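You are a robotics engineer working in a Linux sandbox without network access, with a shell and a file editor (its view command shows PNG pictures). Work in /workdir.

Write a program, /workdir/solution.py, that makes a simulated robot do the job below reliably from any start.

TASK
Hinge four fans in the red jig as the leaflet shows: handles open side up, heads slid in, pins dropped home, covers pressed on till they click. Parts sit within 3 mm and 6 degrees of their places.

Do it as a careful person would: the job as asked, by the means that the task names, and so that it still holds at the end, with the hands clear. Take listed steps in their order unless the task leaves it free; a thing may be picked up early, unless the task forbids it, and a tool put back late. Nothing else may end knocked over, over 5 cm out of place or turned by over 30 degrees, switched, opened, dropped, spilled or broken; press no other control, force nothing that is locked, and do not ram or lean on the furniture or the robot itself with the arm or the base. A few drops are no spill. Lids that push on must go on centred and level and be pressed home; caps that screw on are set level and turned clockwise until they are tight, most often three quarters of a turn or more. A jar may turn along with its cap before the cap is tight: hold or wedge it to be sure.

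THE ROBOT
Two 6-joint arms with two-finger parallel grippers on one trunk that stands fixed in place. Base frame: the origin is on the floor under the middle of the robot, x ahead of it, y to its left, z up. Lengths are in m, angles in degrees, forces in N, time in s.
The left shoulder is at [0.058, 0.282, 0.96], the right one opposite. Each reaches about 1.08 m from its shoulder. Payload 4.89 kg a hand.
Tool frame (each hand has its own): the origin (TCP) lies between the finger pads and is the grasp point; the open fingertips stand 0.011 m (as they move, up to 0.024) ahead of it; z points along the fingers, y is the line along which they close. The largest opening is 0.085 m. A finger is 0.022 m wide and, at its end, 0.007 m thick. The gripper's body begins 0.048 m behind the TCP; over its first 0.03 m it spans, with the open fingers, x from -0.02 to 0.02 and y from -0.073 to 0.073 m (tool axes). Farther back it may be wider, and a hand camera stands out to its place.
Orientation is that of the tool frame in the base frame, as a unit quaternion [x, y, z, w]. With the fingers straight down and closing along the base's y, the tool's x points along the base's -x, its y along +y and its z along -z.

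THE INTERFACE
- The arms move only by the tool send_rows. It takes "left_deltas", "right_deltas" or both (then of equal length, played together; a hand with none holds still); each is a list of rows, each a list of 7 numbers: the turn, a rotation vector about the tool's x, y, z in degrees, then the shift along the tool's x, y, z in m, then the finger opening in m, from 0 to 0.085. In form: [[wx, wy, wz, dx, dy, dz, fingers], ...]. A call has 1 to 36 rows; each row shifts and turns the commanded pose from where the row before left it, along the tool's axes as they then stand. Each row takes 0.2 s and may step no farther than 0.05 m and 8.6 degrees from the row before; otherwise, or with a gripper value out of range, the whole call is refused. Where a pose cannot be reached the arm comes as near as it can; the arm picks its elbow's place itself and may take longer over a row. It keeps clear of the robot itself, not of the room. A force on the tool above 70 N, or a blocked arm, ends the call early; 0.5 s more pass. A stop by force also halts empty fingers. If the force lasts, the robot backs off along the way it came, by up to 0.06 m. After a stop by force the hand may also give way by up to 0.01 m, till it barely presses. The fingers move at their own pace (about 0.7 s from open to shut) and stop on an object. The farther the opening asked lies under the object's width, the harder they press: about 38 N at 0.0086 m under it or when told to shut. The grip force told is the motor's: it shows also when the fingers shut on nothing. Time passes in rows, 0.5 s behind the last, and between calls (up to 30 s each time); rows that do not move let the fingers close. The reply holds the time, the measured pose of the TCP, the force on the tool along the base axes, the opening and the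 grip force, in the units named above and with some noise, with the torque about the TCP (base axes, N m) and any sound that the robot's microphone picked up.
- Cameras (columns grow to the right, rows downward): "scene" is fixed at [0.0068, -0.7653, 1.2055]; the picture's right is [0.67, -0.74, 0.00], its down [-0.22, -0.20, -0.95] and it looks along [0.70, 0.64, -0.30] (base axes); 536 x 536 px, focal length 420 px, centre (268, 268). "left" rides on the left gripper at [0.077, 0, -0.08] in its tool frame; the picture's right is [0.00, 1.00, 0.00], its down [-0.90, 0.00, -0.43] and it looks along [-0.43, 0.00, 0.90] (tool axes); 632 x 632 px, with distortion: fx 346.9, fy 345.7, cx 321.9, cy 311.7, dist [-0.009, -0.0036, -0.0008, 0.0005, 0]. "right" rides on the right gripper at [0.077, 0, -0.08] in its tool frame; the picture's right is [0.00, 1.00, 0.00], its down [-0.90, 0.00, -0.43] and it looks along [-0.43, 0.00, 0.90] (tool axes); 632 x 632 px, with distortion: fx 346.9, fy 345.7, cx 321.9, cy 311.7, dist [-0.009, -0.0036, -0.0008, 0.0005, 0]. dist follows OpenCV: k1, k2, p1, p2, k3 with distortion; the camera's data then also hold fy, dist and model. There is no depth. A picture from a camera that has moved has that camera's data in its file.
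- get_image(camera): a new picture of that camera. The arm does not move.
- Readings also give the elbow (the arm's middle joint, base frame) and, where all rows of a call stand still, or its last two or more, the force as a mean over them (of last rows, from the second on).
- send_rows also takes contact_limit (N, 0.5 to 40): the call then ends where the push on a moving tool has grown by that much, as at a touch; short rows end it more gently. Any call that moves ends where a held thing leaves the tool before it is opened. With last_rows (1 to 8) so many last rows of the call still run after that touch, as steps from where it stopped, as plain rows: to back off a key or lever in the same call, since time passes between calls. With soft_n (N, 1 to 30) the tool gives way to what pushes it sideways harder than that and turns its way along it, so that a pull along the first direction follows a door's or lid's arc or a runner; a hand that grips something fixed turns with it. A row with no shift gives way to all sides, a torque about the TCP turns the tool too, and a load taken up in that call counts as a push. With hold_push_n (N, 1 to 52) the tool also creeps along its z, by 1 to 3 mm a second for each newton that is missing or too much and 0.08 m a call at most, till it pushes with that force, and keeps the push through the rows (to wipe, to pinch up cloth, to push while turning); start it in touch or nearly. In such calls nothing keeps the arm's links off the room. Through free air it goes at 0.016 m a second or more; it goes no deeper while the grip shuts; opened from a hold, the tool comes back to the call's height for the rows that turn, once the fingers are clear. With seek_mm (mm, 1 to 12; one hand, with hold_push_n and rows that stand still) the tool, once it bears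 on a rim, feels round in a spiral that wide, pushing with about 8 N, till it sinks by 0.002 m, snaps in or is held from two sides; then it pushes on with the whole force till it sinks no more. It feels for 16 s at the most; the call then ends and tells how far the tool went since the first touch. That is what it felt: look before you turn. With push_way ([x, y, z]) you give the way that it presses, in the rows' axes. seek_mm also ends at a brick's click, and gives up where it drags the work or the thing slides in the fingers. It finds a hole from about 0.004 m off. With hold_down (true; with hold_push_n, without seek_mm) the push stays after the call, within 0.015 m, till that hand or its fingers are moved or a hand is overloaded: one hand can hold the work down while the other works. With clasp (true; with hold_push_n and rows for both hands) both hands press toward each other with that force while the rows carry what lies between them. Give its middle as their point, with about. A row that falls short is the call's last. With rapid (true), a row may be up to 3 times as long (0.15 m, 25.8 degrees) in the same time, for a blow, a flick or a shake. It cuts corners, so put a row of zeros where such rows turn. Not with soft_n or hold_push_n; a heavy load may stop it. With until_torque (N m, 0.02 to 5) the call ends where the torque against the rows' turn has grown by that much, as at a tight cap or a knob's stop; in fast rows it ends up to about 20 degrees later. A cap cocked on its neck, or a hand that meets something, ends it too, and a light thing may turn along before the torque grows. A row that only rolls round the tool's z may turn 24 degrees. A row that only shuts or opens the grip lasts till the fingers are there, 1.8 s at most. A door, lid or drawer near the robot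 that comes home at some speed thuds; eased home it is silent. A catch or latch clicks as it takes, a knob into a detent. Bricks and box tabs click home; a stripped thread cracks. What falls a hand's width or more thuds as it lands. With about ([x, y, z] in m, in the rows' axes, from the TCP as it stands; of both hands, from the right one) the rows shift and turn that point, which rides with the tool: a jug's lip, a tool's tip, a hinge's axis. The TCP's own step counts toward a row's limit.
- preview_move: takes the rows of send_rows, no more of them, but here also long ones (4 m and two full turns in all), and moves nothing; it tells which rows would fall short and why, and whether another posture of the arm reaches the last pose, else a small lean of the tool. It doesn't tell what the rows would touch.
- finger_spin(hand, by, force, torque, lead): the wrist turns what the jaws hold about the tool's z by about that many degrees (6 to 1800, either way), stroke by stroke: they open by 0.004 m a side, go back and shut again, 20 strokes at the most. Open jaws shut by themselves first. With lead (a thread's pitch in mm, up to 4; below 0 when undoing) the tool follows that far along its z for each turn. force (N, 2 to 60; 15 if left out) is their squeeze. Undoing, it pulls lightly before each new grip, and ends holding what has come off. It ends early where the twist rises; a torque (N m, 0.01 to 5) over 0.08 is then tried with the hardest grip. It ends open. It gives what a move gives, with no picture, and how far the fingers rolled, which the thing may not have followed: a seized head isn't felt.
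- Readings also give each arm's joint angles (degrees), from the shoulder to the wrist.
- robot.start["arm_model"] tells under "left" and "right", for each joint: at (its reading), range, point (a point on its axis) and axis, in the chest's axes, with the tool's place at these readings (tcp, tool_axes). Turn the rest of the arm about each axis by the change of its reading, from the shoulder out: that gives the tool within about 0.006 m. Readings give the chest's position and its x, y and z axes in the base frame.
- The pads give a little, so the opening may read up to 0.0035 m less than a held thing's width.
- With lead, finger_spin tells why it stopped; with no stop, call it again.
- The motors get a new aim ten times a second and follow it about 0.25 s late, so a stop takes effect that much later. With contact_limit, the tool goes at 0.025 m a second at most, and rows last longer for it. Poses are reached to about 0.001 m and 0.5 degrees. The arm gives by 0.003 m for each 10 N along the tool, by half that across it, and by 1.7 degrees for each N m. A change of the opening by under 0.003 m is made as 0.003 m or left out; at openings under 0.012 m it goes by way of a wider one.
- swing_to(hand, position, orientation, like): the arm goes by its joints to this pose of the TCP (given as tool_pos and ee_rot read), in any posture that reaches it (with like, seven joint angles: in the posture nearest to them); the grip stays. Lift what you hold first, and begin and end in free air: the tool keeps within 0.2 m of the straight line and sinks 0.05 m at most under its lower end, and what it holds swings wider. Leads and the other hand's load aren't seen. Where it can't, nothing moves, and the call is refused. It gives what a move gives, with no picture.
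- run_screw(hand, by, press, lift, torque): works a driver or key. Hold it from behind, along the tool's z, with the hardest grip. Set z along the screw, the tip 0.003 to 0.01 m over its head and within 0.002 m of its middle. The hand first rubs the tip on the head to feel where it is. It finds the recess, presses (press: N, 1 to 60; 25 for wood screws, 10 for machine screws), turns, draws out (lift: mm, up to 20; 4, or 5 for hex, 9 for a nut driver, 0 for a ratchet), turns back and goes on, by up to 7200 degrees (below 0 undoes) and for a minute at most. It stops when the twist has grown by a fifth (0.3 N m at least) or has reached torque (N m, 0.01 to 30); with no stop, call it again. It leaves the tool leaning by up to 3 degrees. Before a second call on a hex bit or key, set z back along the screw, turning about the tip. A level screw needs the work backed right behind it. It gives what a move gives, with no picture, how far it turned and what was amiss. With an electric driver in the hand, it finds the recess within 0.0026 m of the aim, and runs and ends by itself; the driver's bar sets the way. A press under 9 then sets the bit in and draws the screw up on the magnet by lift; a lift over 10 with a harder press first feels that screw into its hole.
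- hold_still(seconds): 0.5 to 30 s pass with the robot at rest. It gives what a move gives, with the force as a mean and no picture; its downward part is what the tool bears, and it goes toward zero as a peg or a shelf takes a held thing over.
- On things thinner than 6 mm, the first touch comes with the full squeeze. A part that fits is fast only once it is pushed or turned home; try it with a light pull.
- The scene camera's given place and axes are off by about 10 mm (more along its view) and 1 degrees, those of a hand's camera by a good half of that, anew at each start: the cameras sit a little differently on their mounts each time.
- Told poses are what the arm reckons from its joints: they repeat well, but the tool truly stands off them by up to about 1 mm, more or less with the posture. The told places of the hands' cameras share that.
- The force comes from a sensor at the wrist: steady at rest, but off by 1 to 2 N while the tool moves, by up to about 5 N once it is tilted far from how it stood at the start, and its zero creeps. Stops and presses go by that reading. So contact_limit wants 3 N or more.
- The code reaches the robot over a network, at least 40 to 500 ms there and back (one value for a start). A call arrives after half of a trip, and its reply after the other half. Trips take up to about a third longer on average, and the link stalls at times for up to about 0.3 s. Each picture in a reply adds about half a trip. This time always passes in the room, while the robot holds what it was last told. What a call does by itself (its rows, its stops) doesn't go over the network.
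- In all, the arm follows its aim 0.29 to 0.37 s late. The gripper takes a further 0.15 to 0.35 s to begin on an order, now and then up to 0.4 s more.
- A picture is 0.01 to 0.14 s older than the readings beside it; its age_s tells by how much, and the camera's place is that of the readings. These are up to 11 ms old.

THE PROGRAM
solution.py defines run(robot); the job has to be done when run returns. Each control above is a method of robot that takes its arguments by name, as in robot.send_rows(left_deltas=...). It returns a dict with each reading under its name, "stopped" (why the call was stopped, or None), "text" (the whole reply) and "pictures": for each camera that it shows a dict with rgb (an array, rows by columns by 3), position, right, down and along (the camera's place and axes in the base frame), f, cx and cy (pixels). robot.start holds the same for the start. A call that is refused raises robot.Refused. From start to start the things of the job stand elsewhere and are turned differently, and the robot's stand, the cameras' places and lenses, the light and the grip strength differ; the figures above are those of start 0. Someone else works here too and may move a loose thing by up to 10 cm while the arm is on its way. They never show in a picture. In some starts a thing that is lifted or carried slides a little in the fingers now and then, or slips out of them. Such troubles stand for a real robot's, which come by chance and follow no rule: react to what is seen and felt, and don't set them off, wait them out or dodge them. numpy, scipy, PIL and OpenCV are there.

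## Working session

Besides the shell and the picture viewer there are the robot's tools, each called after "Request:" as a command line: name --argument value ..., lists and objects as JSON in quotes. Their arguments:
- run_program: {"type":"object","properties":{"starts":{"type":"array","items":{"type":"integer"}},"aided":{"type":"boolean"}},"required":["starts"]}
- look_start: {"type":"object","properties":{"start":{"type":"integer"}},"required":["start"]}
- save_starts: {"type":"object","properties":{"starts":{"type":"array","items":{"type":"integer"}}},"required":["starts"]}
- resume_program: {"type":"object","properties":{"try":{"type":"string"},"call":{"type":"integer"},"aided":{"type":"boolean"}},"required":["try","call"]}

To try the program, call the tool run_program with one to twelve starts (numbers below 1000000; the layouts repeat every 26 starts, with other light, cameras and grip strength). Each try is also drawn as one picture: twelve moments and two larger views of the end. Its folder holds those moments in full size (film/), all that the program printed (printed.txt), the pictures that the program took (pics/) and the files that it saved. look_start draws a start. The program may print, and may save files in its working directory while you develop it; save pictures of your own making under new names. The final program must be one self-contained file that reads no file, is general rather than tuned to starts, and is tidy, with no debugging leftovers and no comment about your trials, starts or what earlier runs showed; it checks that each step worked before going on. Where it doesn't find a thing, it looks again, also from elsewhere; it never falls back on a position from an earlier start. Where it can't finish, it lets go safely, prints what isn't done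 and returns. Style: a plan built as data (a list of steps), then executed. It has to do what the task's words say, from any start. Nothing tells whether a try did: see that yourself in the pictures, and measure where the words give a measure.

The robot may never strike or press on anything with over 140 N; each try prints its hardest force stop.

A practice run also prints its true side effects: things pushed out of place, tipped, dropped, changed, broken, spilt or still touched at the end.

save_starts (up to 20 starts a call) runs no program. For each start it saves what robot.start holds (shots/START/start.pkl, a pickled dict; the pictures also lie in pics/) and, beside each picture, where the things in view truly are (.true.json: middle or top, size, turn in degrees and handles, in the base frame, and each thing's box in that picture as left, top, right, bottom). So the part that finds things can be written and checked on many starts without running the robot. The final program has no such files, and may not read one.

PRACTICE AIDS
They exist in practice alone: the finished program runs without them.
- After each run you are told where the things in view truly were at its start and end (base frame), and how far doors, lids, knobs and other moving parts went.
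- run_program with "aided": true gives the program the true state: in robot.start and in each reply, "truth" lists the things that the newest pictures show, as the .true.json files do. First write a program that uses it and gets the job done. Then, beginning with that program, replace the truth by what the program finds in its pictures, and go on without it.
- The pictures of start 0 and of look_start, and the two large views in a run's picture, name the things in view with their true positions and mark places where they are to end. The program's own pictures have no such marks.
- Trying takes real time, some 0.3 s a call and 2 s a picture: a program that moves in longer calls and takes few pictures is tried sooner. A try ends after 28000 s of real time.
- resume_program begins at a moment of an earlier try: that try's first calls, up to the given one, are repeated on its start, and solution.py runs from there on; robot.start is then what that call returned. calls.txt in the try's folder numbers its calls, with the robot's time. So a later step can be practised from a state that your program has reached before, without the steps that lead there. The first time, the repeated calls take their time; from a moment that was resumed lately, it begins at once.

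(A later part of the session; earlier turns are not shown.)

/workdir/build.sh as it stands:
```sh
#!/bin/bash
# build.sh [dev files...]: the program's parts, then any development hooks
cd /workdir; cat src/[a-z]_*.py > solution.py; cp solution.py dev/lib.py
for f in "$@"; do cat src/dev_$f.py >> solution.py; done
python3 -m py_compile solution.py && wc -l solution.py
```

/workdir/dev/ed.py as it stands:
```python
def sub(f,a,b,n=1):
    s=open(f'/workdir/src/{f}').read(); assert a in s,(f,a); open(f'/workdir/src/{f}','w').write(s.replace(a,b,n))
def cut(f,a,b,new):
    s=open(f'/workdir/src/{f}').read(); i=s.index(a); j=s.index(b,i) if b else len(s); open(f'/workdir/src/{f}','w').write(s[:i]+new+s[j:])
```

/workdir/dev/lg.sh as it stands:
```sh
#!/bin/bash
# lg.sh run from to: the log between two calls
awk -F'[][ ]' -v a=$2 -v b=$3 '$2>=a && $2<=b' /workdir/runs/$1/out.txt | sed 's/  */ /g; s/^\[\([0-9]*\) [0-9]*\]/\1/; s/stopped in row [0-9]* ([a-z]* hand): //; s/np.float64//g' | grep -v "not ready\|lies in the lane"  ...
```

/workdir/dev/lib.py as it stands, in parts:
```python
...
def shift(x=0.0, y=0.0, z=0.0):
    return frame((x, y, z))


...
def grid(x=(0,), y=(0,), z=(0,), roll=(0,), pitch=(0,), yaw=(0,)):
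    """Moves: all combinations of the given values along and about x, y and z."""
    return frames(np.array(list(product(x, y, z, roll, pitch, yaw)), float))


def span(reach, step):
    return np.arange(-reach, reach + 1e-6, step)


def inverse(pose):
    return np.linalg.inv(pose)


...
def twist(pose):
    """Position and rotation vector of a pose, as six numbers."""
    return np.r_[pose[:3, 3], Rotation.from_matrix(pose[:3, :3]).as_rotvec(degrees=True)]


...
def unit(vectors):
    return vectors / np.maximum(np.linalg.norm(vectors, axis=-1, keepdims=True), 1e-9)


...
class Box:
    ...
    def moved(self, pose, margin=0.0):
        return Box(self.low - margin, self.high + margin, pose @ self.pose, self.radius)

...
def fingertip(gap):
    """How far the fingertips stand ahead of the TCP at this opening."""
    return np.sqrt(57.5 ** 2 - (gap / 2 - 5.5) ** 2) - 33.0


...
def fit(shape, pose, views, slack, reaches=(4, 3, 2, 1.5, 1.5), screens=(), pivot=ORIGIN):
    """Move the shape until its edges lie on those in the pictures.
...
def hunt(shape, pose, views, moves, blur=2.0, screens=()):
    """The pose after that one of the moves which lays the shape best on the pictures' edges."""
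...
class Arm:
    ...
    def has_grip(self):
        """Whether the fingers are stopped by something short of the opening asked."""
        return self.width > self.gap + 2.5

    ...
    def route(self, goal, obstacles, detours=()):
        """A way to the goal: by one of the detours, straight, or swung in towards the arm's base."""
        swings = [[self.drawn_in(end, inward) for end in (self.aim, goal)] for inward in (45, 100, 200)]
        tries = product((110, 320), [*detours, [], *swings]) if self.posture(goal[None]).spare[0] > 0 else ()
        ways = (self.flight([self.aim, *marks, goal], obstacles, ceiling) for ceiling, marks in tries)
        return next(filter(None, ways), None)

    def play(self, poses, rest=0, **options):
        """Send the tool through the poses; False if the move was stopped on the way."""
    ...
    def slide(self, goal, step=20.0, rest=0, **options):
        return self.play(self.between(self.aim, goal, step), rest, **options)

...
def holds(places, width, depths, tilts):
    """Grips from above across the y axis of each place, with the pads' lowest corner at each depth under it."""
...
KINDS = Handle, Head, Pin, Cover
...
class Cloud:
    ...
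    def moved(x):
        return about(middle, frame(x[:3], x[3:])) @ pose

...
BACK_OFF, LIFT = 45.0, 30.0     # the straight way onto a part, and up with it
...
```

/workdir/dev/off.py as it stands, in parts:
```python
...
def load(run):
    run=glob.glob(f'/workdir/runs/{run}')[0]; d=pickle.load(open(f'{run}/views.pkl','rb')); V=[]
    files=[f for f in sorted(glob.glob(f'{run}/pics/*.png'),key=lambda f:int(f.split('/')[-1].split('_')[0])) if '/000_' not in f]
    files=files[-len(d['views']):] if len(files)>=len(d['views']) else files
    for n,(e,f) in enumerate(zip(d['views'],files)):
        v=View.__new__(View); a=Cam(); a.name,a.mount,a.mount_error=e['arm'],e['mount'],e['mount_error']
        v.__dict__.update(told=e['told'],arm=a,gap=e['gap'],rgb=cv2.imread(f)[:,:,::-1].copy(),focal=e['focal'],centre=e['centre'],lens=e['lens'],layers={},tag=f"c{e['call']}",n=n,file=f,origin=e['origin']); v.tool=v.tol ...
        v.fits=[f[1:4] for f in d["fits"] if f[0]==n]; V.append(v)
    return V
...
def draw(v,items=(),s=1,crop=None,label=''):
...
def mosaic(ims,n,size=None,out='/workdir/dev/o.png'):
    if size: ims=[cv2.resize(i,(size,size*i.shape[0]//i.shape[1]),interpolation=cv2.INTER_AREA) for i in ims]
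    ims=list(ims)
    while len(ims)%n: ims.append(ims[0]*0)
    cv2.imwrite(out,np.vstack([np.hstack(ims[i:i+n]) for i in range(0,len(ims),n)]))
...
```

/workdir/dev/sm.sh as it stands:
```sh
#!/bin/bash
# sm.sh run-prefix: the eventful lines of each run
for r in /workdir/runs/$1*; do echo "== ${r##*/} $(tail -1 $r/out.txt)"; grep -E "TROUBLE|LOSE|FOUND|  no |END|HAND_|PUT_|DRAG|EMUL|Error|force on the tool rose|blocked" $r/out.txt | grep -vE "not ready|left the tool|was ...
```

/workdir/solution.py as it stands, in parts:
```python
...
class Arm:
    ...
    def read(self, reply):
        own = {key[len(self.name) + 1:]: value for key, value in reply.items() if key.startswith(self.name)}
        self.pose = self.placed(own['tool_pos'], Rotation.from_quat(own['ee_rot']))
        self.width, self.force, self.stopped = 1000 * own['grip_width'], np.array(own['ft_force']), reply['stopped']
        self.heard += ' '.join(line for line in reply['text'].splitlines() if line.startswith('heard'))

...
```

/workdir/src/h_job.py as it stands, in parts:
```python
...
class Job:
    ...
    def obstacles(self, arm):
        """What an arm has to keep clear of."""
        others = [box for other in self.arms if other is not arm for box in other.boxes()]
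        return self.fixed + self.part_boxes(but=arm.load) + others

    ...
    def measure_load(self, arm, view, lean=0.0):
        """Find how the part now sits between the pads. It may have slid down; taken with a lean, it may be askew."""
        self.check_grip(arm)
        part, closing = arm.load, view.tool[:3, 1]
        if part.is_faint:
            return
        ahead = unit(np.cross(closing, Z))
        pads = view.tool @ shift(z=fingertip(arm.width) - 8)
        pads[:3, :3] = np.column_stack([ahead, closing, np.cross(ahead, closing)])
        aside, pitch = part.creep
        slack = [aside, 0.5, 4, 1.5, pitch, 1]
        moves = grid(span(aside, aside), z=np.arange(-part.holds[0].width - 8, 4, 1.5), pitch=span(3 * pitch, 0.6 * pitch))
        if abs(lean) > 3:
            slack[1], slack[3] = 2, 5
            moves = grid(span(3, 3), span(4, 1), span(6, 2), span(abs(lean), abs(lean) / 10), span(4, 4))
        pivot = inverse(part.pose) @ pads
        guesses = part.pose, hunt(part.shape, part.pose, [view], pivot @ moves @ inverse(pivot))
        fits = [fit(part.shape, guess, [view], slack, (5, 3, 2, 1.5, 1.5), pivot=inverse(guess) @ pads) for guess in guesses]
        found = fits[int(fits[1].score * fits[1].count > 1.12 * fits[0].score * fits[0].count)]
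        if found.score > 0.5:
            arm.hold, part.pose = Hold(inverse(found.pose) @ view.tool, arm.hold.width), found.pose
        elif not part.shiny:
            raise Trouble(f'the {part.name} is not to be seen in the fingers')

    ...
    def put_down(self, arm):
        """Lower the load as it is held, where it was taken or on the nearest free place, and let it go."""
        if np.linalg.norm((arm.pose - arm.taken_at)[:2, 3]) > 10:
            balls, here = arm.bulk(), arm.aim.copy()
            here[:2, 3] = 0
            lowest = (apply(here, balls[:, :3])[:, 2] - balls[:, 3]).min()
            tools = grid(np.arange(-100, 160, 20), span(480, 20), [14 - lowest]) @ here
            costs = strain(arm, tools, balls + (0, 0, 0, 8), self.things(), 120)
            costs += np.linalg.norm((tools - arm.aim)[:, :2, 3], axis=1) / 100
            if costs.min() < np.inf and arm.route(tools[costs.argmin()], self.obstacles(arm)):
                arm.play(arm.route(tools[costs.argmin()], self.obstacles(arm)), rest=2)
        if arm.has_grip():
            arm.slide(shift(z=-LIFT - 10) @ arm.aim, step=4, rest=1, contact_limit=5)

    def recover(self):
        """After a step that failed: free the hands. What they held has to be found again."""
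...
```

```bash
cd /workdir; grep -n "not to be seen in the fingers" runs/03*/out.txt runs/02*/out.txt | cut -c1-140 | head -20; echo; W=170 N=45 dev/lg.sh 033_start34 60 135
```

```text
runs/033_start34/out.txt:27:[97 237] TROUBLE the handle is not to be seen in the fingers
runs/021_start3/out.txt:82:[214 564] TROUBLE the head is not to be seen in the fingers
runs/021_start4/out.txt:139:[273 718] TROUBLE the pin is not to be seen in the fingers
runs/021_start5/out.txt:232:[453 1046] TROUBLE the pin is not to be seen in the fingers
runs/021_start5/out.txt:251:[479 1123] TROUBLE the pin is not to be seen in the fingers
runs/021_start5/out.txt:260:[501 1180] TROUBLE the pin is not to be seen in the fingers
runs/021_start5/out.txt:282:[551 1310] TROUBLE the pin is not to be seen in the fingers
runs/024_start3/out.txt:26:[92 229] TROUBLE the handle is not to be seen in the fingers
runs/029_start11/out.txt:199:[421 1172] TROUBLE the head is not to be seen in the fingers

60 load handle v26 d [-0.24 -0.06 0.23 -0.12 0.14 -0.04] sc [1.0, 1.0] w 20.6
61 EMULATED DROP handle
62 right STOP the held thing left the tool at [ 0.36 99.07 85.71] F [0.3 0.6 0.3] w 11.9
62 TROUBLE the right arm was held up: the held thing left the tool
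63 LOSE handle None [ 0.5 96.1 40.5 -0.1 0.2 -90. ] was let go (1.0, 137)
65 STEP mount handle -135.0
65 SEARCH handle [ 0.5 96.1 40.5 -0.1 0.2 -90. ] from v 27
75 FOUND handle v27-31 [ 1. 96. 15.] [ -0.3 157.5 26.1 -0.6 -27.9 -88.5]
85 FOUND handle v32-36 [ -0. 167. 15.] [ -0.2 157.4 26.1 -0.8 -28. -88.6]
85 grip handle right cost 1.3 at [ -0.2 157.4 26.1 -0.8 -28. -88.6] start 0.0 10.0 hold 50 0.0 lean 4
88 see handle v37 [ -0.4 157.4 26.3 -0.8 -28. -88.5] d [ 0.13 -0.19 0.18 0.02 0. 0.03] sc 0.98 106
93 load handle v38 d [ 0. 0.31 0.02 -0.49 -0.03 0.22] sc [1.0, 1.0] w 20.6
97 TROUBLE the handle is not to be seen in the fingers
98 PUT_DOWN
100 right STOP touch at [ 19.1 -440.65 69.76] F [-0.3 -0.7 2.9] w 20.6
100 LOSE handle None [ 12.6 -440.6 23.7 -0.3 -0. 0.1] was let go (0.98, 106)
102 STEP mount handle -135.0
102 SEARCH handle [ 12.6 -440.6 23.7 -0.3 -0. 0.1] from v 40
112 LOSE head None [ -34.8 -368.2 32.5 0.1 0.6 1.1] is not where it was (0.08, 534)
112 LOSE head None [ -36.5 -278.8 32.8 -0.2 0.7 0.6] is not where it was (0.12, 477)
112 no handle v40-44 [ 13. -440. 15.] 
112 FOUND head v40-44 [ 13. -440. 15.] [ -37.9 -534.2 28.4 -0.4 0.1 8.4]
112 no head v40-44 [ 13. -440. 15.] 
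112 no handle v40-44 [ 13. -440. 15.] 
112 no head v40-44 [ 13. -440. 15.] 
122 no handle v45-49 [ -38. -534. 15.] 
122 FOUND head v45-49 [ -38. -534. 15.] [ -38. -534.1 28.3 -0.1 0.2 8.5]
122 no head v45-49 [ -38. -534. 15.] 
122 no handle v45-49 [ -38. -534. 15.] 
122 no head v45-49 [ -38. -534. 15.] 
132 no handle v50-54 [ -50. -500. 15.] 
132 no head v50-54 [ -50. -500. 15.] 
132 no handle v50-54 [ -50. -500. 15.] 
132 no head v50-54 [ -50. -500. 15.] 
```

```bash
cd /workdir; ./build.sh >/dev/null; cd dev; cat > t_wide.py <<'E'
from off import *
import time
for run,n in (('033_start34',39),('024_start3',None),('029_start11',None),('021_start3',None)):
    try: V=load(run)
    except Exception as e: print(run,e); continue
    if n is None:
        call=int([l for l in open(glob.glob(f'/workdir/runs/{run}')[0]+'/out.txt') if 'not to be seen in the fingers' in l][0][1:].split()[0])
        n=[v.n for v in V if v.tag==f'c{call}'][0]
    v=V[n]; name=v.fits[-1][0]; kind=[k for k in KINDS if k.name==name][0]
    pose=v.fits[-2][1]
    closing=v.tool[:3,1]; ahead=unit(np.cross(closing,Z))
    pads=v.tool@shift(z=fingertip(v.gap)-8); pads[:3,:3]=np.column_stack([ahead,closing,np.cross(ahead,closing)])
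    pivot=inverse(pose)@pads
    t=time.time()
    moves=grid(span(24,4),z=np.arange(-kind.holds[0].width-16,12,2),pitch=span(48,4))
    g=hunt(kind.shape,pose,[v],pivot@moves@inverse(pivot))
    f=fit(kind.shape,g,[v],[3,.5,4,1.5,5,1],(5,3,2,1.5,1.5),pivot=inverse(g)@pads)
    print(run,n,name,len(moves),round(time.time()-t,1),[round(x[2],2) for x in v.fits],f.score,f.count,twist(inverse(pads)@f.pose@inverse(pose)@pads))
    globals().setdefault('ims',[]).append(draw(v,[(kind.shape,f.pose)],1))
mosaic(ims,2,500)
E
python3 t_wide.py
```

```text
033_start34 39 handle 8125 0.2 [np.float64(0.35), np.float64(0.42)] 0.9574468085106383 94 [-22.92  -0.02  -6.69  -0.01   8.7    0.05]
024_start3 34 handle 8125 0.1 [np.float64(0.21), np.float64(0.48)] 1.0 111 [ 24.79  -0.28 -11.34  -0.85   0.57   1.35]
029_start11 127 head 13650 0.2 [np.float64(0.46), np.float64(0.43)] 0.5402298850574713 87 [ -0.92   0.03   0.71   0.07 -11.5   -0.31]
021_start3 75 head 13650 0.1 [np.float64(0.25), np.float64(0.44)] 0.3783783783783784 37 [13.    0.18  6.18 -0.1  -4.6   0.13]
```

View /workdir/dev/o.png

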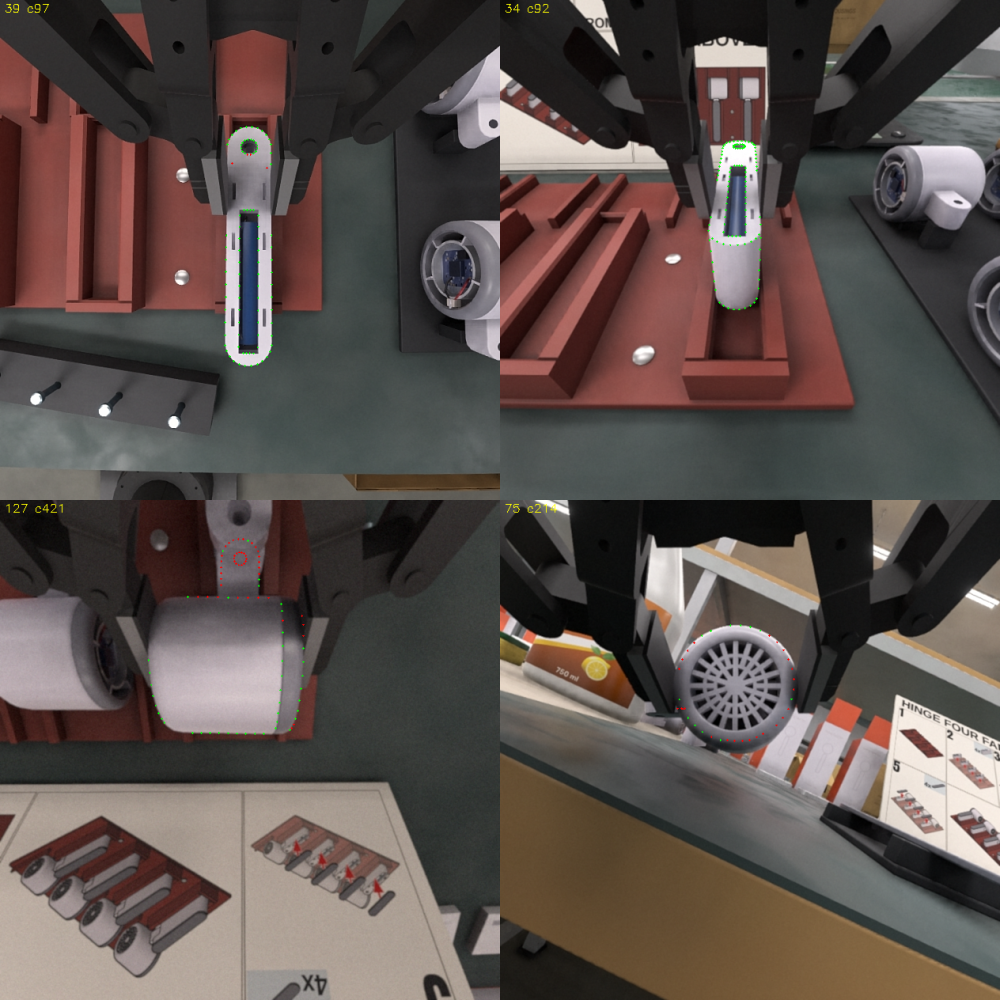

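```bash
cd /workdir; cp -r src src_033; cd dev; cat > e1.py <<'E'
from ed import *
cut('h_job.py','''        pivot = inverse(part.pose) @ pads
        guesses = part.pose''','''        if found.score > 0.5:''','''        far_moves = grid(span(36, 4), z=np.arange(-part.holds[0].width - 16, 12, 2), pitch=span(48, 4))

        def fitted(moves):
            pivot = inverse(part.pose) @ pads
            guess = hunt(part.shape, part.pose, [view], pivot @ moves @ inverse(pivot))
            return fit(part.shape, guess, [view], slack, (5, 3, 2, 1.5, 1.5), pivot=inverse(guess) @ pads)

        same, slid = fitted(grid()), fitted(moves)
        found = slid if slid.score * slid.count > 1.12 * same.score * same.count else same
        if found.score < 0.8 and not part.shiny:
            far = fitted(far_moves)
            found = far if far.score > 0.88 and far.merit > found.merit else found
''')
sub('h_job.py','''            if costs.min() < np.inf and arm.route(tools[costs.argmin()], self.obstacles(arm)):
                arm.play(arm.route(tools[costs.argmin()], self.obstacles(arm)), rest=2)
''','''            for sag in (30, 0) * int(costs.min() < np.inf):
                way = arm.route(tools[costs.argmin()], [box.moved(shift(z=up)) for box in self.obstacles(arm) for up in {0, sag}])
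                if way:
                    arm.play(way, rest=2)
                    break
''')
E
python3 e1.py; cd ..; ./build.sh common; sed -n '/def put_down/,/def recover/p' src/h_job.py
```

```text
2186 solution.py
    def put_down(self, arm):
        """Lower the load as it is held, where it was taken or on the nearest free place, and let it go."""
        if np.linalg.norm((arm.pose - arm.taken_at)[:2, 3]) > 10:
            balls, here = arm.bulk(), arm.aim.copy()
            here[:2, 3] = 0
            lowest = (apply(here, balls[:, :3])[:, 2] - balls[:, 3]).min()
            tools = grid(np.arange(-100, 160, 20), span(480, 20), [14 - lowest]) @ here
            costs = strain(arm, tools, balls + (0, 0, 0, 8), self.things(), 120)
            costs += np.linalg.norm((tools - arm.aim)[:, :2, 3], axis=1) / 100
            for sag in (30, 0) * int(costs.min() < np.inf):
                way = arm.route(tools[costs.argmin()], [box.moved(shift(z=up)) for box in self.obstacles(arm) for up in {0, sag}])
                if way:
                    arm.play(way, rest=2)
                    break
        if arm.has_grip():
            arm.slide(shift(z=-LIFT - 10) @ arm.aim, step=4, rest=1, contact_limit=5)

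    def recover(self):
```

```bash
cd /workdir/dev; cat > e1.py <<'E'
from ed import *
cut('h_job.py','''            for sag in (30, 0)''','''    def recover(self)''','''            # The load may hang lower than it is thought to.
            goal, obstacles = shift(z=25) @ tools[costs.argmin()], self.obstacles(arm)
            raised = obstacles + [box.moved(shift(z=30)) for box in obstacles]
            if costs.min() < np.inf and (way := arm.route(goal, raised) or arm.route(goal, obstacles)):
                arm.play(way, rest=2)
        if arm.has_grip():
            arm.slide(shift(z=-LIFT - 20) @ arm.aim, step=4, rest=1, contact_limit=5)

''')
E
python3 e1.py; cd ..; dev/mk.sh 13 0.6 0.6 0 0.6; sed -n '/def put_down/,/def recover/p' src/h_job.py | tail -12; cat src/b_shapes.py
```

```text
2217 solution.py
            tools = grid(np.arange(-100, 160, 20), span(480, 20), [14 - lowest]) @ here
            costs = strain(arm, tools, balls + (0, 0, 0, 8), self.things(), 120)
            costs += np.linalg.norm((tools - arm.aim)[:, :2, 3], axis=1) / 100
            # The load may hang lower than it is thought to.
            goal, obstacles = shift(z=25) @ tools[costs.argmin()], self.obstacles(arm)
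            raised = obstacles + [box.moved(shift(z=30)) for box in obstacles]
            if costs.min() < np.inf and (way := arm.route(goal, raised) or arm.route(goal, obstacles)):
                arm.play(way, rest=2)
        if arm.has_grip():
            arm.slide(shift(z=-LIFT - 20) @ arm.aim, step=4, rest=1, contact_limit=5)

    def recover(self):
# ---------------------------------------------------------------------------- the things' shapes

FRONT, BACK, NOT_BACK, ALWAYS = (0.18, 2), (-2, -0.03), (-0.03, 2), (-2, 2)
GRAZING, NOT_END_ON = (-0.05, 0.05), (-0.96, 0.96)


class Shape:
    """What a camera sees of a thing: points on its edges, in the thing's own frame.

    Each point has the edge's direction (none on a curved face, where the edge is the
    skyline) and the way to the brighter side (none if unknown). It shows while, for each
    of its two faces, the cosine between the normal and the way to the camera is within limits.
    """

    def __init__(self, layer, solids, screens=()):
        self.layer, self.solids, self.screens = layer, list(solids), list(screens)
        self.table = np.zeros((0, 19))

    def add(self, points, along, bright, face=NONE, limits=ALWAYS, other=NONE, other_limits=ALWAYS):
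        columns = points, along, bright, face, limits, other, other_limits
        rows = np.hstack([np.broadcast_to(column, (len(points), np.shape(column)[-1])) for column in columns])
        self.table = np.vstack([self.table, rows])

    def line(self, a, b, count, *looks):
        self.add(*straight(a, b, count), *looks)

    def rim(self, points, along, face, other, pale=True):
        """An edge between two faces: a skyline while one of them shows, a crease while both do."""
        self.add(points, along, -other * pale, other, BACK, face, NOT_BACK)
        self.add(points, along, -face * pale, face, BACK, other, FRONT)
        self.add(points, along, (face - other) * pale, face, FRONT, other, FRONT)

    def seen_from(self, eye, up):
        """Points, their edges' directions and bright sides that show from the eye, with the light from above."""
        points, along, bright, face, limits, other, other_limits = np.split(self.table, [3, 6, 9, 12, 14, 17], axis=1)
        ray, shown = unit(eye - points), np.ones(len(points), bool)
        for normal, (least, most) in ((face, limits.T), (other, other_limits.T)):
            cosine = (ray * normal).sum(1)
            shown &= (cosine > least) & (cosine < most)
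        for box in self.screens:
            shown[shown] = ~box.hides(eye, points[shown])
        along = np.where(along.any(1, keepdims=True), along, np.cross(face, ray))
        crease = (limits[:, 0] == FRONT[0]) & (other_limits[:, 0] == FRONT[0])
        bright = bright * np.where(crease, np.round(bright @ up), 1)[:, None]
        return points[shown], along[shown], bright[shown]


def straight(a, b, count):
    """Points and directions along a line."""
    a, b = np.array(a, float), np.array(b, float)
    return a + np.outer((np.arange(count) + 0.5) / count, b - a), np.tile(unit(b - a), (count, 1))


def arc(centre, radius, count, start=0.0, end=360.0, u=X, v=Y):
    """Points, directions and outward normals along an arc in the plane of u and v."""
    angle = np.radians(start + (end - start) * (np.arange(count) + 0.5) / count)[:, None]
    out = np.cos(angle) * u + np.sin(angle) * v
    return np.array(centre) + radius * out, np.cos(angle) * v - np.sin(angle) * u, out


def rounded(middle, radius, straights, start):
    """The same round a half-round end on the +x side of the middle, with straight sides back to start."""
    x, y, z = middle
    pieces = [arc(middle, radius, 12, -90, 90)]
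    for side in (1, -1):
        points, along = straight((start, y + side * radius, z), (x, y + side * radius, z), straights)
        pieces.append((points, along, np.tile(side * Y, (straights, 1))))
    return [np.vstack(piece) for piece in zip(*pieces)]


def stadium(half_length, radius, z):
    """The same round a bar with two half-round ends."""
    half = rounded((half_length - radius, 0, z), radius, 8, 0)
    return [np.vstack([piece, piece * (-1, -1, 1)]) for piece in half]


LANES = (135.0, 45.0, -45.0, -135.0)     # pocket centres along the jig's y
PLATE = Box((-65.6, -184.5, 0), (143.4, 184.5, 6))
POCKET_FLOOR, WALL_TOP = 15.0, 28.0
HANDLE_TOP, HINGE_X = 39.3, 46.0         # the handle's top face and its pin hole
LUG_HOLE = np.array([-42.5, 4.6, 8.0])   # from the middle of the head's drum
DRUM = 28.0
PIN_LENGTH = 32.0
BOLTS = [Box((x - 6, y - 6, 6), (x + 6, y + 6, 8), radius=6) for x in (-40, 30) for y in (-90, 90)]


def jig_shape():
    """Origin on the bench under the middle of the pockets, x towards the rails."""
    walls = []
    for y in LANES:
        walls += [Box((-64, y + s * 11, 0), (57, y + s * 20, WALL_TOP)) for s in (1, -1)]
        walls += [Box((-64, y - 20, 0), (-57, y + 20, WALL_TOP)), Box((57, y - 20, 0), (61, y + 20, 22)),
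                  Box((63, y + 23.5, 0), (142, y + 29.5, 16)), Box((63, y - 32.5, 0), (142, y - 38.5, 16))]
    jig = Shape('red', [PLATE] + walls, [wall.moved(ORIGIN, -0.6) for wall in walls])
    (near, right, _), (far, left, top) = PLATE.low, PLATE.high
    jig.line((near, right, top), (near, left, top), 30, X, -X, BACK)
    jig.line((far, right, top), (far, left, top), 30, -X, X, BACK)
    for s in (1, -1):
        jig.line((near, s * left, top), (far, s * left, top), 20, -s * Y, s * Y, BACK)
    for y in LANES:
        for s in (1, -1):
            for offset, z, *looks in ((20, WALL_TOP, Z, s * Y, FRONT), (20, WALL_TOP, -s * Y, s * Y, BACK),
                                      (20, top, s * Y, s * Y, FRONT), (11, 26.5, Z, -s * Y, FRONT)):
                jig.line((-57, y + s * offset, z), (57, y + s * offset, z), 10, *looks)
            jig.line((57, y + s * 13, WALL_TOP), (57, y + s * 20, WALL_TOP), 2, -X)
            inner, outer = y - 4.5 + s * 28, y - 4.5 + s * 34
            for offset, z, *looks in ((outer, 16, Z, s * Y, FRONT), (outer, top, s * Y, s * Y, FRONT),
                                      (inner, 14.5, Z, -s * Y, FRONT), (inner, top, -s * Y, -s * Y, FRONT)):
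                jig.line((63, offset, z), (142, offset, z), 6, *looks)
        for x, half, z, *looks in ((-64.1, 20, WALL_TOP, X), (-64.1, 20, top, -X, -X, FRONT),
                                   (-57, 10, 26.5, Z, X, FRONT), (61, 20, 22, -X), (61, 20, top, X, X, FRONT)):
            jig.line((x, y - half, z), (x, y + half, z), 6, *looks)
    return jig


def handle_shape():
    """Origin under its middle, x towards the fork, z to the open side."""
    fork, floor, ceiling = 35.0, 11.1, 27.5
    handle = Shape('grey', [Box((-56.5, -10.5, 0), (56.5, 10.5, HANDLE_TOP), radius=10.5)],
                   [Box((-46, -10, 0.6), (fork - 0.5, 10, 38.7)), Box((fork, -7, 0.6), (53, 7, floor - 0.6)),
                    Box((fork, -7, ceiling + 0.6), (53, 7, 38.7))])
    for z, face in ((HANDLE_TOP, Z), (0.4, -Z)):
        points, along, out = stadium(56.4, 10.5, z)
        handle.rim(points, along, face, out)
    for z, face in ((floor, Z), (ceiling, -Z)):
        points, along, out = rounded((HINGE_X, 0, z), 10.5, 2, fork)
        handle.rim(points[::2], along[::2], face, out[::2])
    for x, heights, start in ((-46, np.linspace(4, 35, 6), 90), (46, (3, 8, 31, 36), -90)):
        for z in heights:
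            points, _, out = arc((x, 0, z), 10.5, 31, start, start + 180)
            handle.add(points, NONE, -out, out, GRAZING, Z, NOT_END_ON)
    handle.add(*arc((HINGE_X, 0, HANDLE_TOP), 3.9, 16), Z, FRONT)
    for s in (1, -1):
        handle.rim(*straight((fork, s * 10.5, floor), (fork, s * 10.5, ceiling), 5), s * Y, X)
        handle.line((-50.9, s * 4.3, HANDLE_TOP), (15, s * 4.3, HANDLE_TOP), 12, s * Y, Z, FRONT)
    handle.line((-50.9, -3, HANDLE_TOP), (-50.9, 3, HANDLE_TOP), 4, -X, Z, FRONT)
    handle.line((15, -3, HANDLE_TOP), (15, 3, HANDLE_TOP), 4, X, Z, FRONT)
    return handle


def head_shape():
    """Origin in the middle of the drum, which lies along y with the grille at +y; the lug points along -x."""
    x, y, z = LUG_HOLE
    drum = Box((-DRUM, -DRUM, -27.5), (DRUM, DRUM, 27.5), turn(X, 90), DRUM)
    head = Shape('grey', [drum, Box((-50.2, y - 7.6, -z), (-20, y + 7.6, z), radius=7.5)],
                 [Box((-19, -26, -19), (19, 26, 19), turn(Y, angle)) for angle in (0, 30, 60)]
                 + [Box((-47, y - 6, 0.5 - z), (-20, y + 6, z - 0.5))])
    for along_drum in np.linspace(-16, 16, 9):
        points, _, out = arc((0, along_drum, 0), DRUM + 0.2, 72, u=X, v=Z)
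        head.add(points, NONE, -out, out, GRAZING, Y, NOT_END_ON)
    points, along, out = arc((0, 20.1, 0), DRUM + 0.2, 36, u=X, v=Z)
    head.add(points, along, -Y, out, (0.3, 2))
    for s, radius, end in ((1, 26.4, 27.6), (-1, 24.9, -26.9)):
        for rim, distance, limits in ((radius, end, (-0.7, -0.03)), (radius + 0.6, end - s, (0.1, 0.7)),
                                      (DRUM, s * 22.5, (0.7, 2)), (DRUM, s * 22.5, (-2, -0.7))):
            points, along, out = arc((0, distance, 0), rim, 36, u=X, v=Z)
            if limits[0] > 0:
                head.add(points, along, -out, s * Y, limits, out, BACK)
            else:
                head.add(points, along, -s * Y, s * Y, limits, out, NOT_BACK)
    for s in (1, -1):
        head.add(*arc((x, y, s * z), 2.5, 14), s * Z, FRONT)
        points, along, out = (piece * (-1, 1, 1) for piece in rounded((-x, y, s * z), 7.6, 5, 31))
        head.rim(points, along, s * Z, out)
    return head


def cover_shape():
    """Origin in the middle of its top face; underneath it has a rib."""
    cover = Shape('grey', [Box((-56.5, -10.3, -3), (56.5, 10.3, 0), radius=10.3), Box((-15, -3.8, -6), (15, 3.8, -3))],
                  [Box((-50, -9, -2.2), (50, 9, -0.4))])
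    for z, face in ((0.0, Z), (-2.6, -Z)):
        points, along, out = stadium(55.9, 10.2, z)
        cover.add(points, along, NONE, out, BACK, face, NOT_BACK)
    for s in (1, -1):
        for z, limits in ((-6, ALWAYS), (-3, FRONT)):
            cover.line((-14, s * 3.8, z), (14, s * 3.8, z), 7, NONE, s * Y, limits, -Z, FRONT)
            cover.line((s * 14.7, -3, z), (s * 14.7, 3, z), 2, NONE, s * X, limits, -Z, FRONT)
    return cover


def pin_shape(layer):
    """Origin in the middle of its head's top, the shank along -z. Being shiny, it has no bright side in grey."""
    pin = Shape(layer, [Box((-3.5, -3.5, -2.5), (3.5, 3.5, 0), radius=3.5),
                        Box((-2, -2, -PIN_LENGTH), (2, 2, -2.5), radius=2)], [Box((-2.3, -2.3, -2), (2.3, 2.3, -0.5))])
    pale = layer != 'grey'
    points, along, out = arc((0, 0, -0.3), 3.3, 20)
    pin.add(points, along, -out * pale, Z, FRONT, out, BACK if pale else ALWAYS)
    pin.add(points, along, -Z * pale, Z, (-2, FRONT[0]), out, (0.4, 2))
    for radius, top, bottom, count in ((3.3, -0.7, -2.2, 6), (1.9, -5, -28, 12), (1.3, -30.9, -31.1, 2)):
        for z in np.linspace(top, bottom, count):
            points, _, out = arc((0, 0, z), radius, 63)
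            pin.add(points, NONE, -out * pale, out, GRAZING, Z, NOT_END_ON)
    points, along, out = arc((0, 0, 0.5 - PIN_LENGTH), 0.9, 8)
    pin.add(points, along, Z * pale, out, (0.25, 2))
    return pin


JIG = jig_shape()
BENCH_EDGE = -175.0

# What stands about the jig and is to be left alone.
SURROUNDINGS = [
    Box((BENCH_EDGE, -2000, -40), (1500, 2000, 0)),                                 # the bench
    Box((-4, -182, 0), (8, 250, 305), shift(174, 0, 4) @ turn(Y, 30)),              # the leaflet
    Box((174, -178, 0), (370, 246, 9)),                                             # its foot
    Box((-26, 564, 0), (46, 674, 165)), Box((-14, 577, 165), (34, 684, 278)),       # the spray bottle
    Box((305, 250, 0), (390, 450, 20)), Box((415, -600, 0), (600, 600, 270)),       # boxes and cartons
    Box((165, 520, 0), (370, 770, 65)),                                             # finished fans
    Box((250, -400, 0), (440, -170, 28)),                                           # the scale
]
```

Request:
run_program --starts '[34]'

```text
start 34: the program ran to its end; ended at 1589 s after 589 calls; force stops 0; side effects: none; picture: runs/034_start34/film.png
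truly, at the start (base frame, m): open fan handle middle [0.976, 0.23, 0.779], turned 57.0 degrees; loose fan head middle [0.712, -0.399, 0.792], turned 1.0 degrees; hinge pin middle [0.652, -0.095, 0.78], turned -98.0 degrees; open fan handle middle [0.811, 0.121, 0.779], turned -16.0 degrees; loose fan head middle [0.837, -0.397, 0.792], turned 1.0 degrees; hinge pin middle [0.646, -0.134, 0.78], turned -98.0 degrees; open fan handle middle [0.841, 0.201, 0.779], turned 11.0 degrees; loose fan head middle [0.713, -0.489, 0.792], turned 1.0 degrees; hinge pin middle [0.641, -0.174, 0.78], turned -98.0 degrees; open fan handle middle [0.862, 0.277, 0.779], turned -25.0 degrees; loose fan head middle [0.838, -0.487, 0.792], turned 1.0 degrees; hinge pin middle [0.635, -0.214, 0.78], turned -98.0 degrees; grey handle cover middle [0.671, 0.11, 0.774], turned 2.0 degrees; grey handle cover middle [0.669, 0.161, 0.774], turned 3.0 degrees; grey handle cover middle [0.667, 0.212, 0.774], turned 3.0 degrees; grey handle cover middle [0.664, 0.263, 0.774], turned 1.0 degrees
truly, at the end (base frame, m): open fan handle middle [0.759, 0.015, 0.794], turned 0.0 degrees; loose fan head middle [0.836, -0.08, 0.794], turned 0.0 degrees; open fan handle middle [0.759, -0.256, 0.794], turned 0.0 degrees; loose fan head middle [0.836, 0.01, 0.794], turned 0.0 degrees; open fan handle middle [0.759, -0.165, 0.794], turned 0.0 degrees; loose fan head middle [0.836, -0.26, 0.794], turned 0.0 degrees; open fan handle middle [0.759, -0.075, 0.794], turned 0.0 degrees; loose fan head middle [0.837, -0.17, 0.794], turned -1.0 degrees; grey handle cover middle [0.759, -0.256, 0.814], turned -1.0 degrees; grey handle cover middle [0.759, -0.165, 0.814], turned 0.0 degrees; grey handle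 cover middle [0.759, -0.075, 0.814], turned 1.0 degrees; grey handle cover middle [0.759, 0.015, 0.814], turned 1.0 degrees; spray bottle middle [0.77, 0.5, 0.895], turned -90.0 degrees
truly, parts that move: kitchen scale tare button slides from 0 (shut) to 2 (open) mm: -0 at the start, -0 to -0 on the way, -0 at the end; spray bottle trigger turns from 0 (shut) to 20 (open) degrees: -0 at the start, -0 to -0 on the way, -0 at the end; carton flap turns from 0 (shut) to 150 (open) degrees: 100 at the start, 100 to 100 on the way, 100 at the end; carton flap turns from 0 (shut) to 150 (open) degrees: 100 at the start, 100 to 100 on the way, 100 at the end; carton flap turns from 0 (shut) to 150 (open) degrees: 100 at the start, 100 to 100 on the way, 100 at the end
```

```bash
cd /workdir; N=60 dev/sm.sh 034; grep -n "load handle v39" runs/034_start34/out.txt; awk 'length>120 {print FILENAME":"FNR": "length}' src/[a-z]_*.py; python3 -m pyflakes dev/lib.py 2>&1 | head
```

```text
== 034_start34 [589 1589] RESULT 32 of 32
61 DROP handle
78 FOUND handle v27-31 [ 3. 230. 15.] [ 19.9 228.6 2.8 -1.7 -3.2 -60.8]
93 TROUBLE the handle has slipped out of the fingers
106 FOUND handle v35-39 [ -6. -135. 15.] [ -9.3 -135.1 21.5 0.2 7. -0.2]
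176 DROP head
178 PUT_DOWN
191 FOUND head v58-62 [ 121. -217. 15.] [ 128.4 -147. 39.7 -14.6 -17.6 1.8]
201 FOUND head v63-67 [ 128. -147. 15.] [ 128.3 -147.1 39.6 -13.6 -17.5 1.9]
224 DROP head
226 PUT_DOWN
241 no head v74-78 [ 3. 240. 15.] 
251 no head v79-83 [-50. 250. 15.] 
261 no head v84-88 [200. 250. 15.] 
272 no head v89-93 [-50. 0. 15.] 
281 no head v94-97 [-50. 500. 15.] 
292 FOUND head v98-102 [200. 0. 15.] [118.7 -93.7 43.9 -90.4 -0.4 12.9]
302 FOUND head v103-107 [119. -94. 15.] [118.6 -93.5 43.9 -90.4 -0.5 13.1]
309 END ('meeting', (16.9)) [-20. 220. 165. -44.2 12.9 -21.2]
309 HAND_OVER
450 DROP cover
467 FOUND cover v141-145 [-29. 230. 15.] [-39.6 213.2 6.9 2.4 4.2 56.5]
542 DROP cover
557 FOUND cover v160-164 [-47. 307. 15.] [-80.3 356.8 16.8 1.3 0.1 24.2]
567 FOUND cover v165-169 [-80. 357. 15.] [-80.4 356.8 17.1 1.9 0. 24.1]
src/e_parts.py:93: 122
src/e_parts.py:168: 124
src/e_parts.py:301: 121
src/e_parts.py:305: 121
src/f_find.py:68: 121
src/f_find.py:99: 122
src/f_find.py:106: 128
src/f_find.py:110: 122
src/f_find.py:115: 125
src/f_find.py:117: 121
src/g_moves.py:39: 122
src/g_moves.py:45: 127
src/g_moves.py:70: 124
src/g_moves.py:161: 171
src/h_job.py:4: 129
src/h_job.py:118: 136
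src/h_job.py:210: 122
src/h_job.py:247: 123
src/h_job.py:438: 121
src/i_run.py:34: 122
python3.13: No module named pyflakes
```

```bash
cd /workdir; ./build.sh; awk 'length>120 {print FILENAME":"FNR": "$0}' src/[a-z]_*.py; python3 - <<'E'
import ast,re,collections
s=open('/workdir/solution.py').read(); t=ast.parse(s)
loads=collections.Counter()
for n in ast.walk(t):
    if isinstance(n,ast.Name) and isinstance(n.ctx,ast.Load): loads[n.id]+=1
    if isinstance(n,ast.Attribute) and isinstance(n.ctx,ast.Load): loads[n.attr]+=1
for n in ast.walk(t):
    if isinstance(n,(ast.FunctionDef,ast.ClassDef)) and not loads[n.name] and not n.name.startswith('__'): print('unused def',n.name)
    if isinstance(n,ast.Name) and isinstance(n.ctx,ast.Store) and not loads[n.id] and n.id!='_': print('unused name',n.id,n.lineno)
    if isinstance(n,ast.Attribute) and isinstance(n.ctx,ast.Store) and not loads[n.attr]: print('unused attr',n.attr,n.lineno)
    if isinstance(n,ast.alias) and not loads[n.asname or n.name]: print('unused import',n.name)
    if isinstance(n,ast.FunctionDef):
        used={m.id for m in ast.walk(n) if isinstance(m,ast.Name) and isinstance(m.ctx,ast.Load)}
        for a in n.args.args:
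            if a.arg not in used and a.arg not in('self','cls'): print('unused arg',n.name,a.arg)
        for m in ast.walk(n):
            if isinstance(m,ast.Name) and isinstance(m.ctx,ast.Store) and m.id not in used and m.id!='_': print('unused local',n.name,m.id)
E
```

```text
2086 solution.py
src/e_parts.py:93:         near = hunt(cls.shape, pose, views, pivot @ grid(span(4.5, 1.5), span(4.5, 1.5), yaw=span(6, 2)) @ inverse(pivot))
src/e_parts.py:168:         return super().starts() + [Start(self.pose @ about(point, turn(X, lean)), PLAY + 0.55 * abs(lean), (lean / 12) ** 2)
src/e_parts.py:301:                *[(shift(y=30) @ turn(Z, yaw), grid(span(42, 6), span(51, 3), yaw=span(15, 3))) for yaw in (60, 90, 120)]]
src/e_parts.py:305:     stand = [Box((-48, -34, -17), (48, 34, -11)), Box((-48, -34, -17), (-28, 34, -3)), Box((28, -34, -17), (48, 34, -3))]
src/f_find.py:68:         places.append(shift(*sheet.points[row, column]) @ turn(Z, best_turn[row, column]) @ shift(*-np.array(kind.face)))
src/f_find.py:99:             self.values[block][box.distance(self.points[block].reshape(-1, 3)).reshape(self.values[block].shape) < -1] = 0
src/f_find.py:106:         return np.clip(((points - self.points[0, 0, 0]) / self.kind.cell + 0.5).astype(int), 0, np.array(self.values.shape) - 1)
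src/f_find.py:110:         skin, halo = (self.values[tuple(self.index(apply(poses, points)).T)].mean(0) for points in (self.skin, self.halo))
src/f_find.py:115:         kind, chances = self.kind, np.maximum(self.values - uniform_filter(self.values, 31), 1e-3).astype(float).ravel() ** 4
src/f_find.py:117:         poses = frames(np.c_[0 * tilts, tilts]) @ rng.choice(grid(yaw=range(360)), seeds) @ rng.choice(kind.rests, seeds)
src/g_moves.py:39:         costs[:, same] = strain(arm, tools[:, same].reshape(-1, 4, 4), hand_balls(gap), obstacles).reshape(len(tools), -1)
src/g_moves.py:45:     return np.reshape(poses, (-1, 1, 4, 4)) @ np.array([hold.pose for hold in holds]), np.array([hold.width for hold in holds])
src/g_moves.py:70:     doubts = np.array([sum((hold.width == miss.width) + 3 * (hold is miss) for miss in part.missed) for hold in part.holds])
src/g_moves.py:161:             return np.max(costs, 0) + np.abs(kind.spins)[:, None] / 50 + np.maximum(drops - kind.most_drop, 0) ** 2 / 2 + np.where(drops > 1.3 * kind.most_drop, np.inf, 0)
src/h_job.py:4: SURVEY_VIEWS = (0.15, -0.25, 0, 5), (-0.15, 0.25, 0, -10), (0.5, 0, -30, 15), (-0.5, 0, 30, -15), (0, 0.9, 0, 0), (0, -0.9, 0, 0)
src/h_job.py:118:         """Bring the part's pose up to date. One picture changes nothing about a faint part, nor a doubtful one about a mounted part."""
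src/h_job.py:210:             if untouched and hold.shallow and arm.clearance(deeper[None], hand_balls(opening), self.things(part))[0] < -1:
src/h_job.py:247:         moves = grid(span(aside, aside), z=np.arange(-part.holds[0].width - 8, 4, 1.5), pitch=span(3 * pitch, 0.6 * pitch))
src/h_job.py:438:         """Bring a part of the kind into its seat in the lane, unless one has fallen there, and see that it lies well."""
src/i_run.py:34:             print('Not done:', *[getattr(word, '__name__', word) for word in step], '-', reasons.get(step, 'not reached'))
unused def run
unused arg is_genuine pose
unused arg is_genuine views
unused arg is_genuine seats
unused arg slides ways
unused arg is_genuine seats
```

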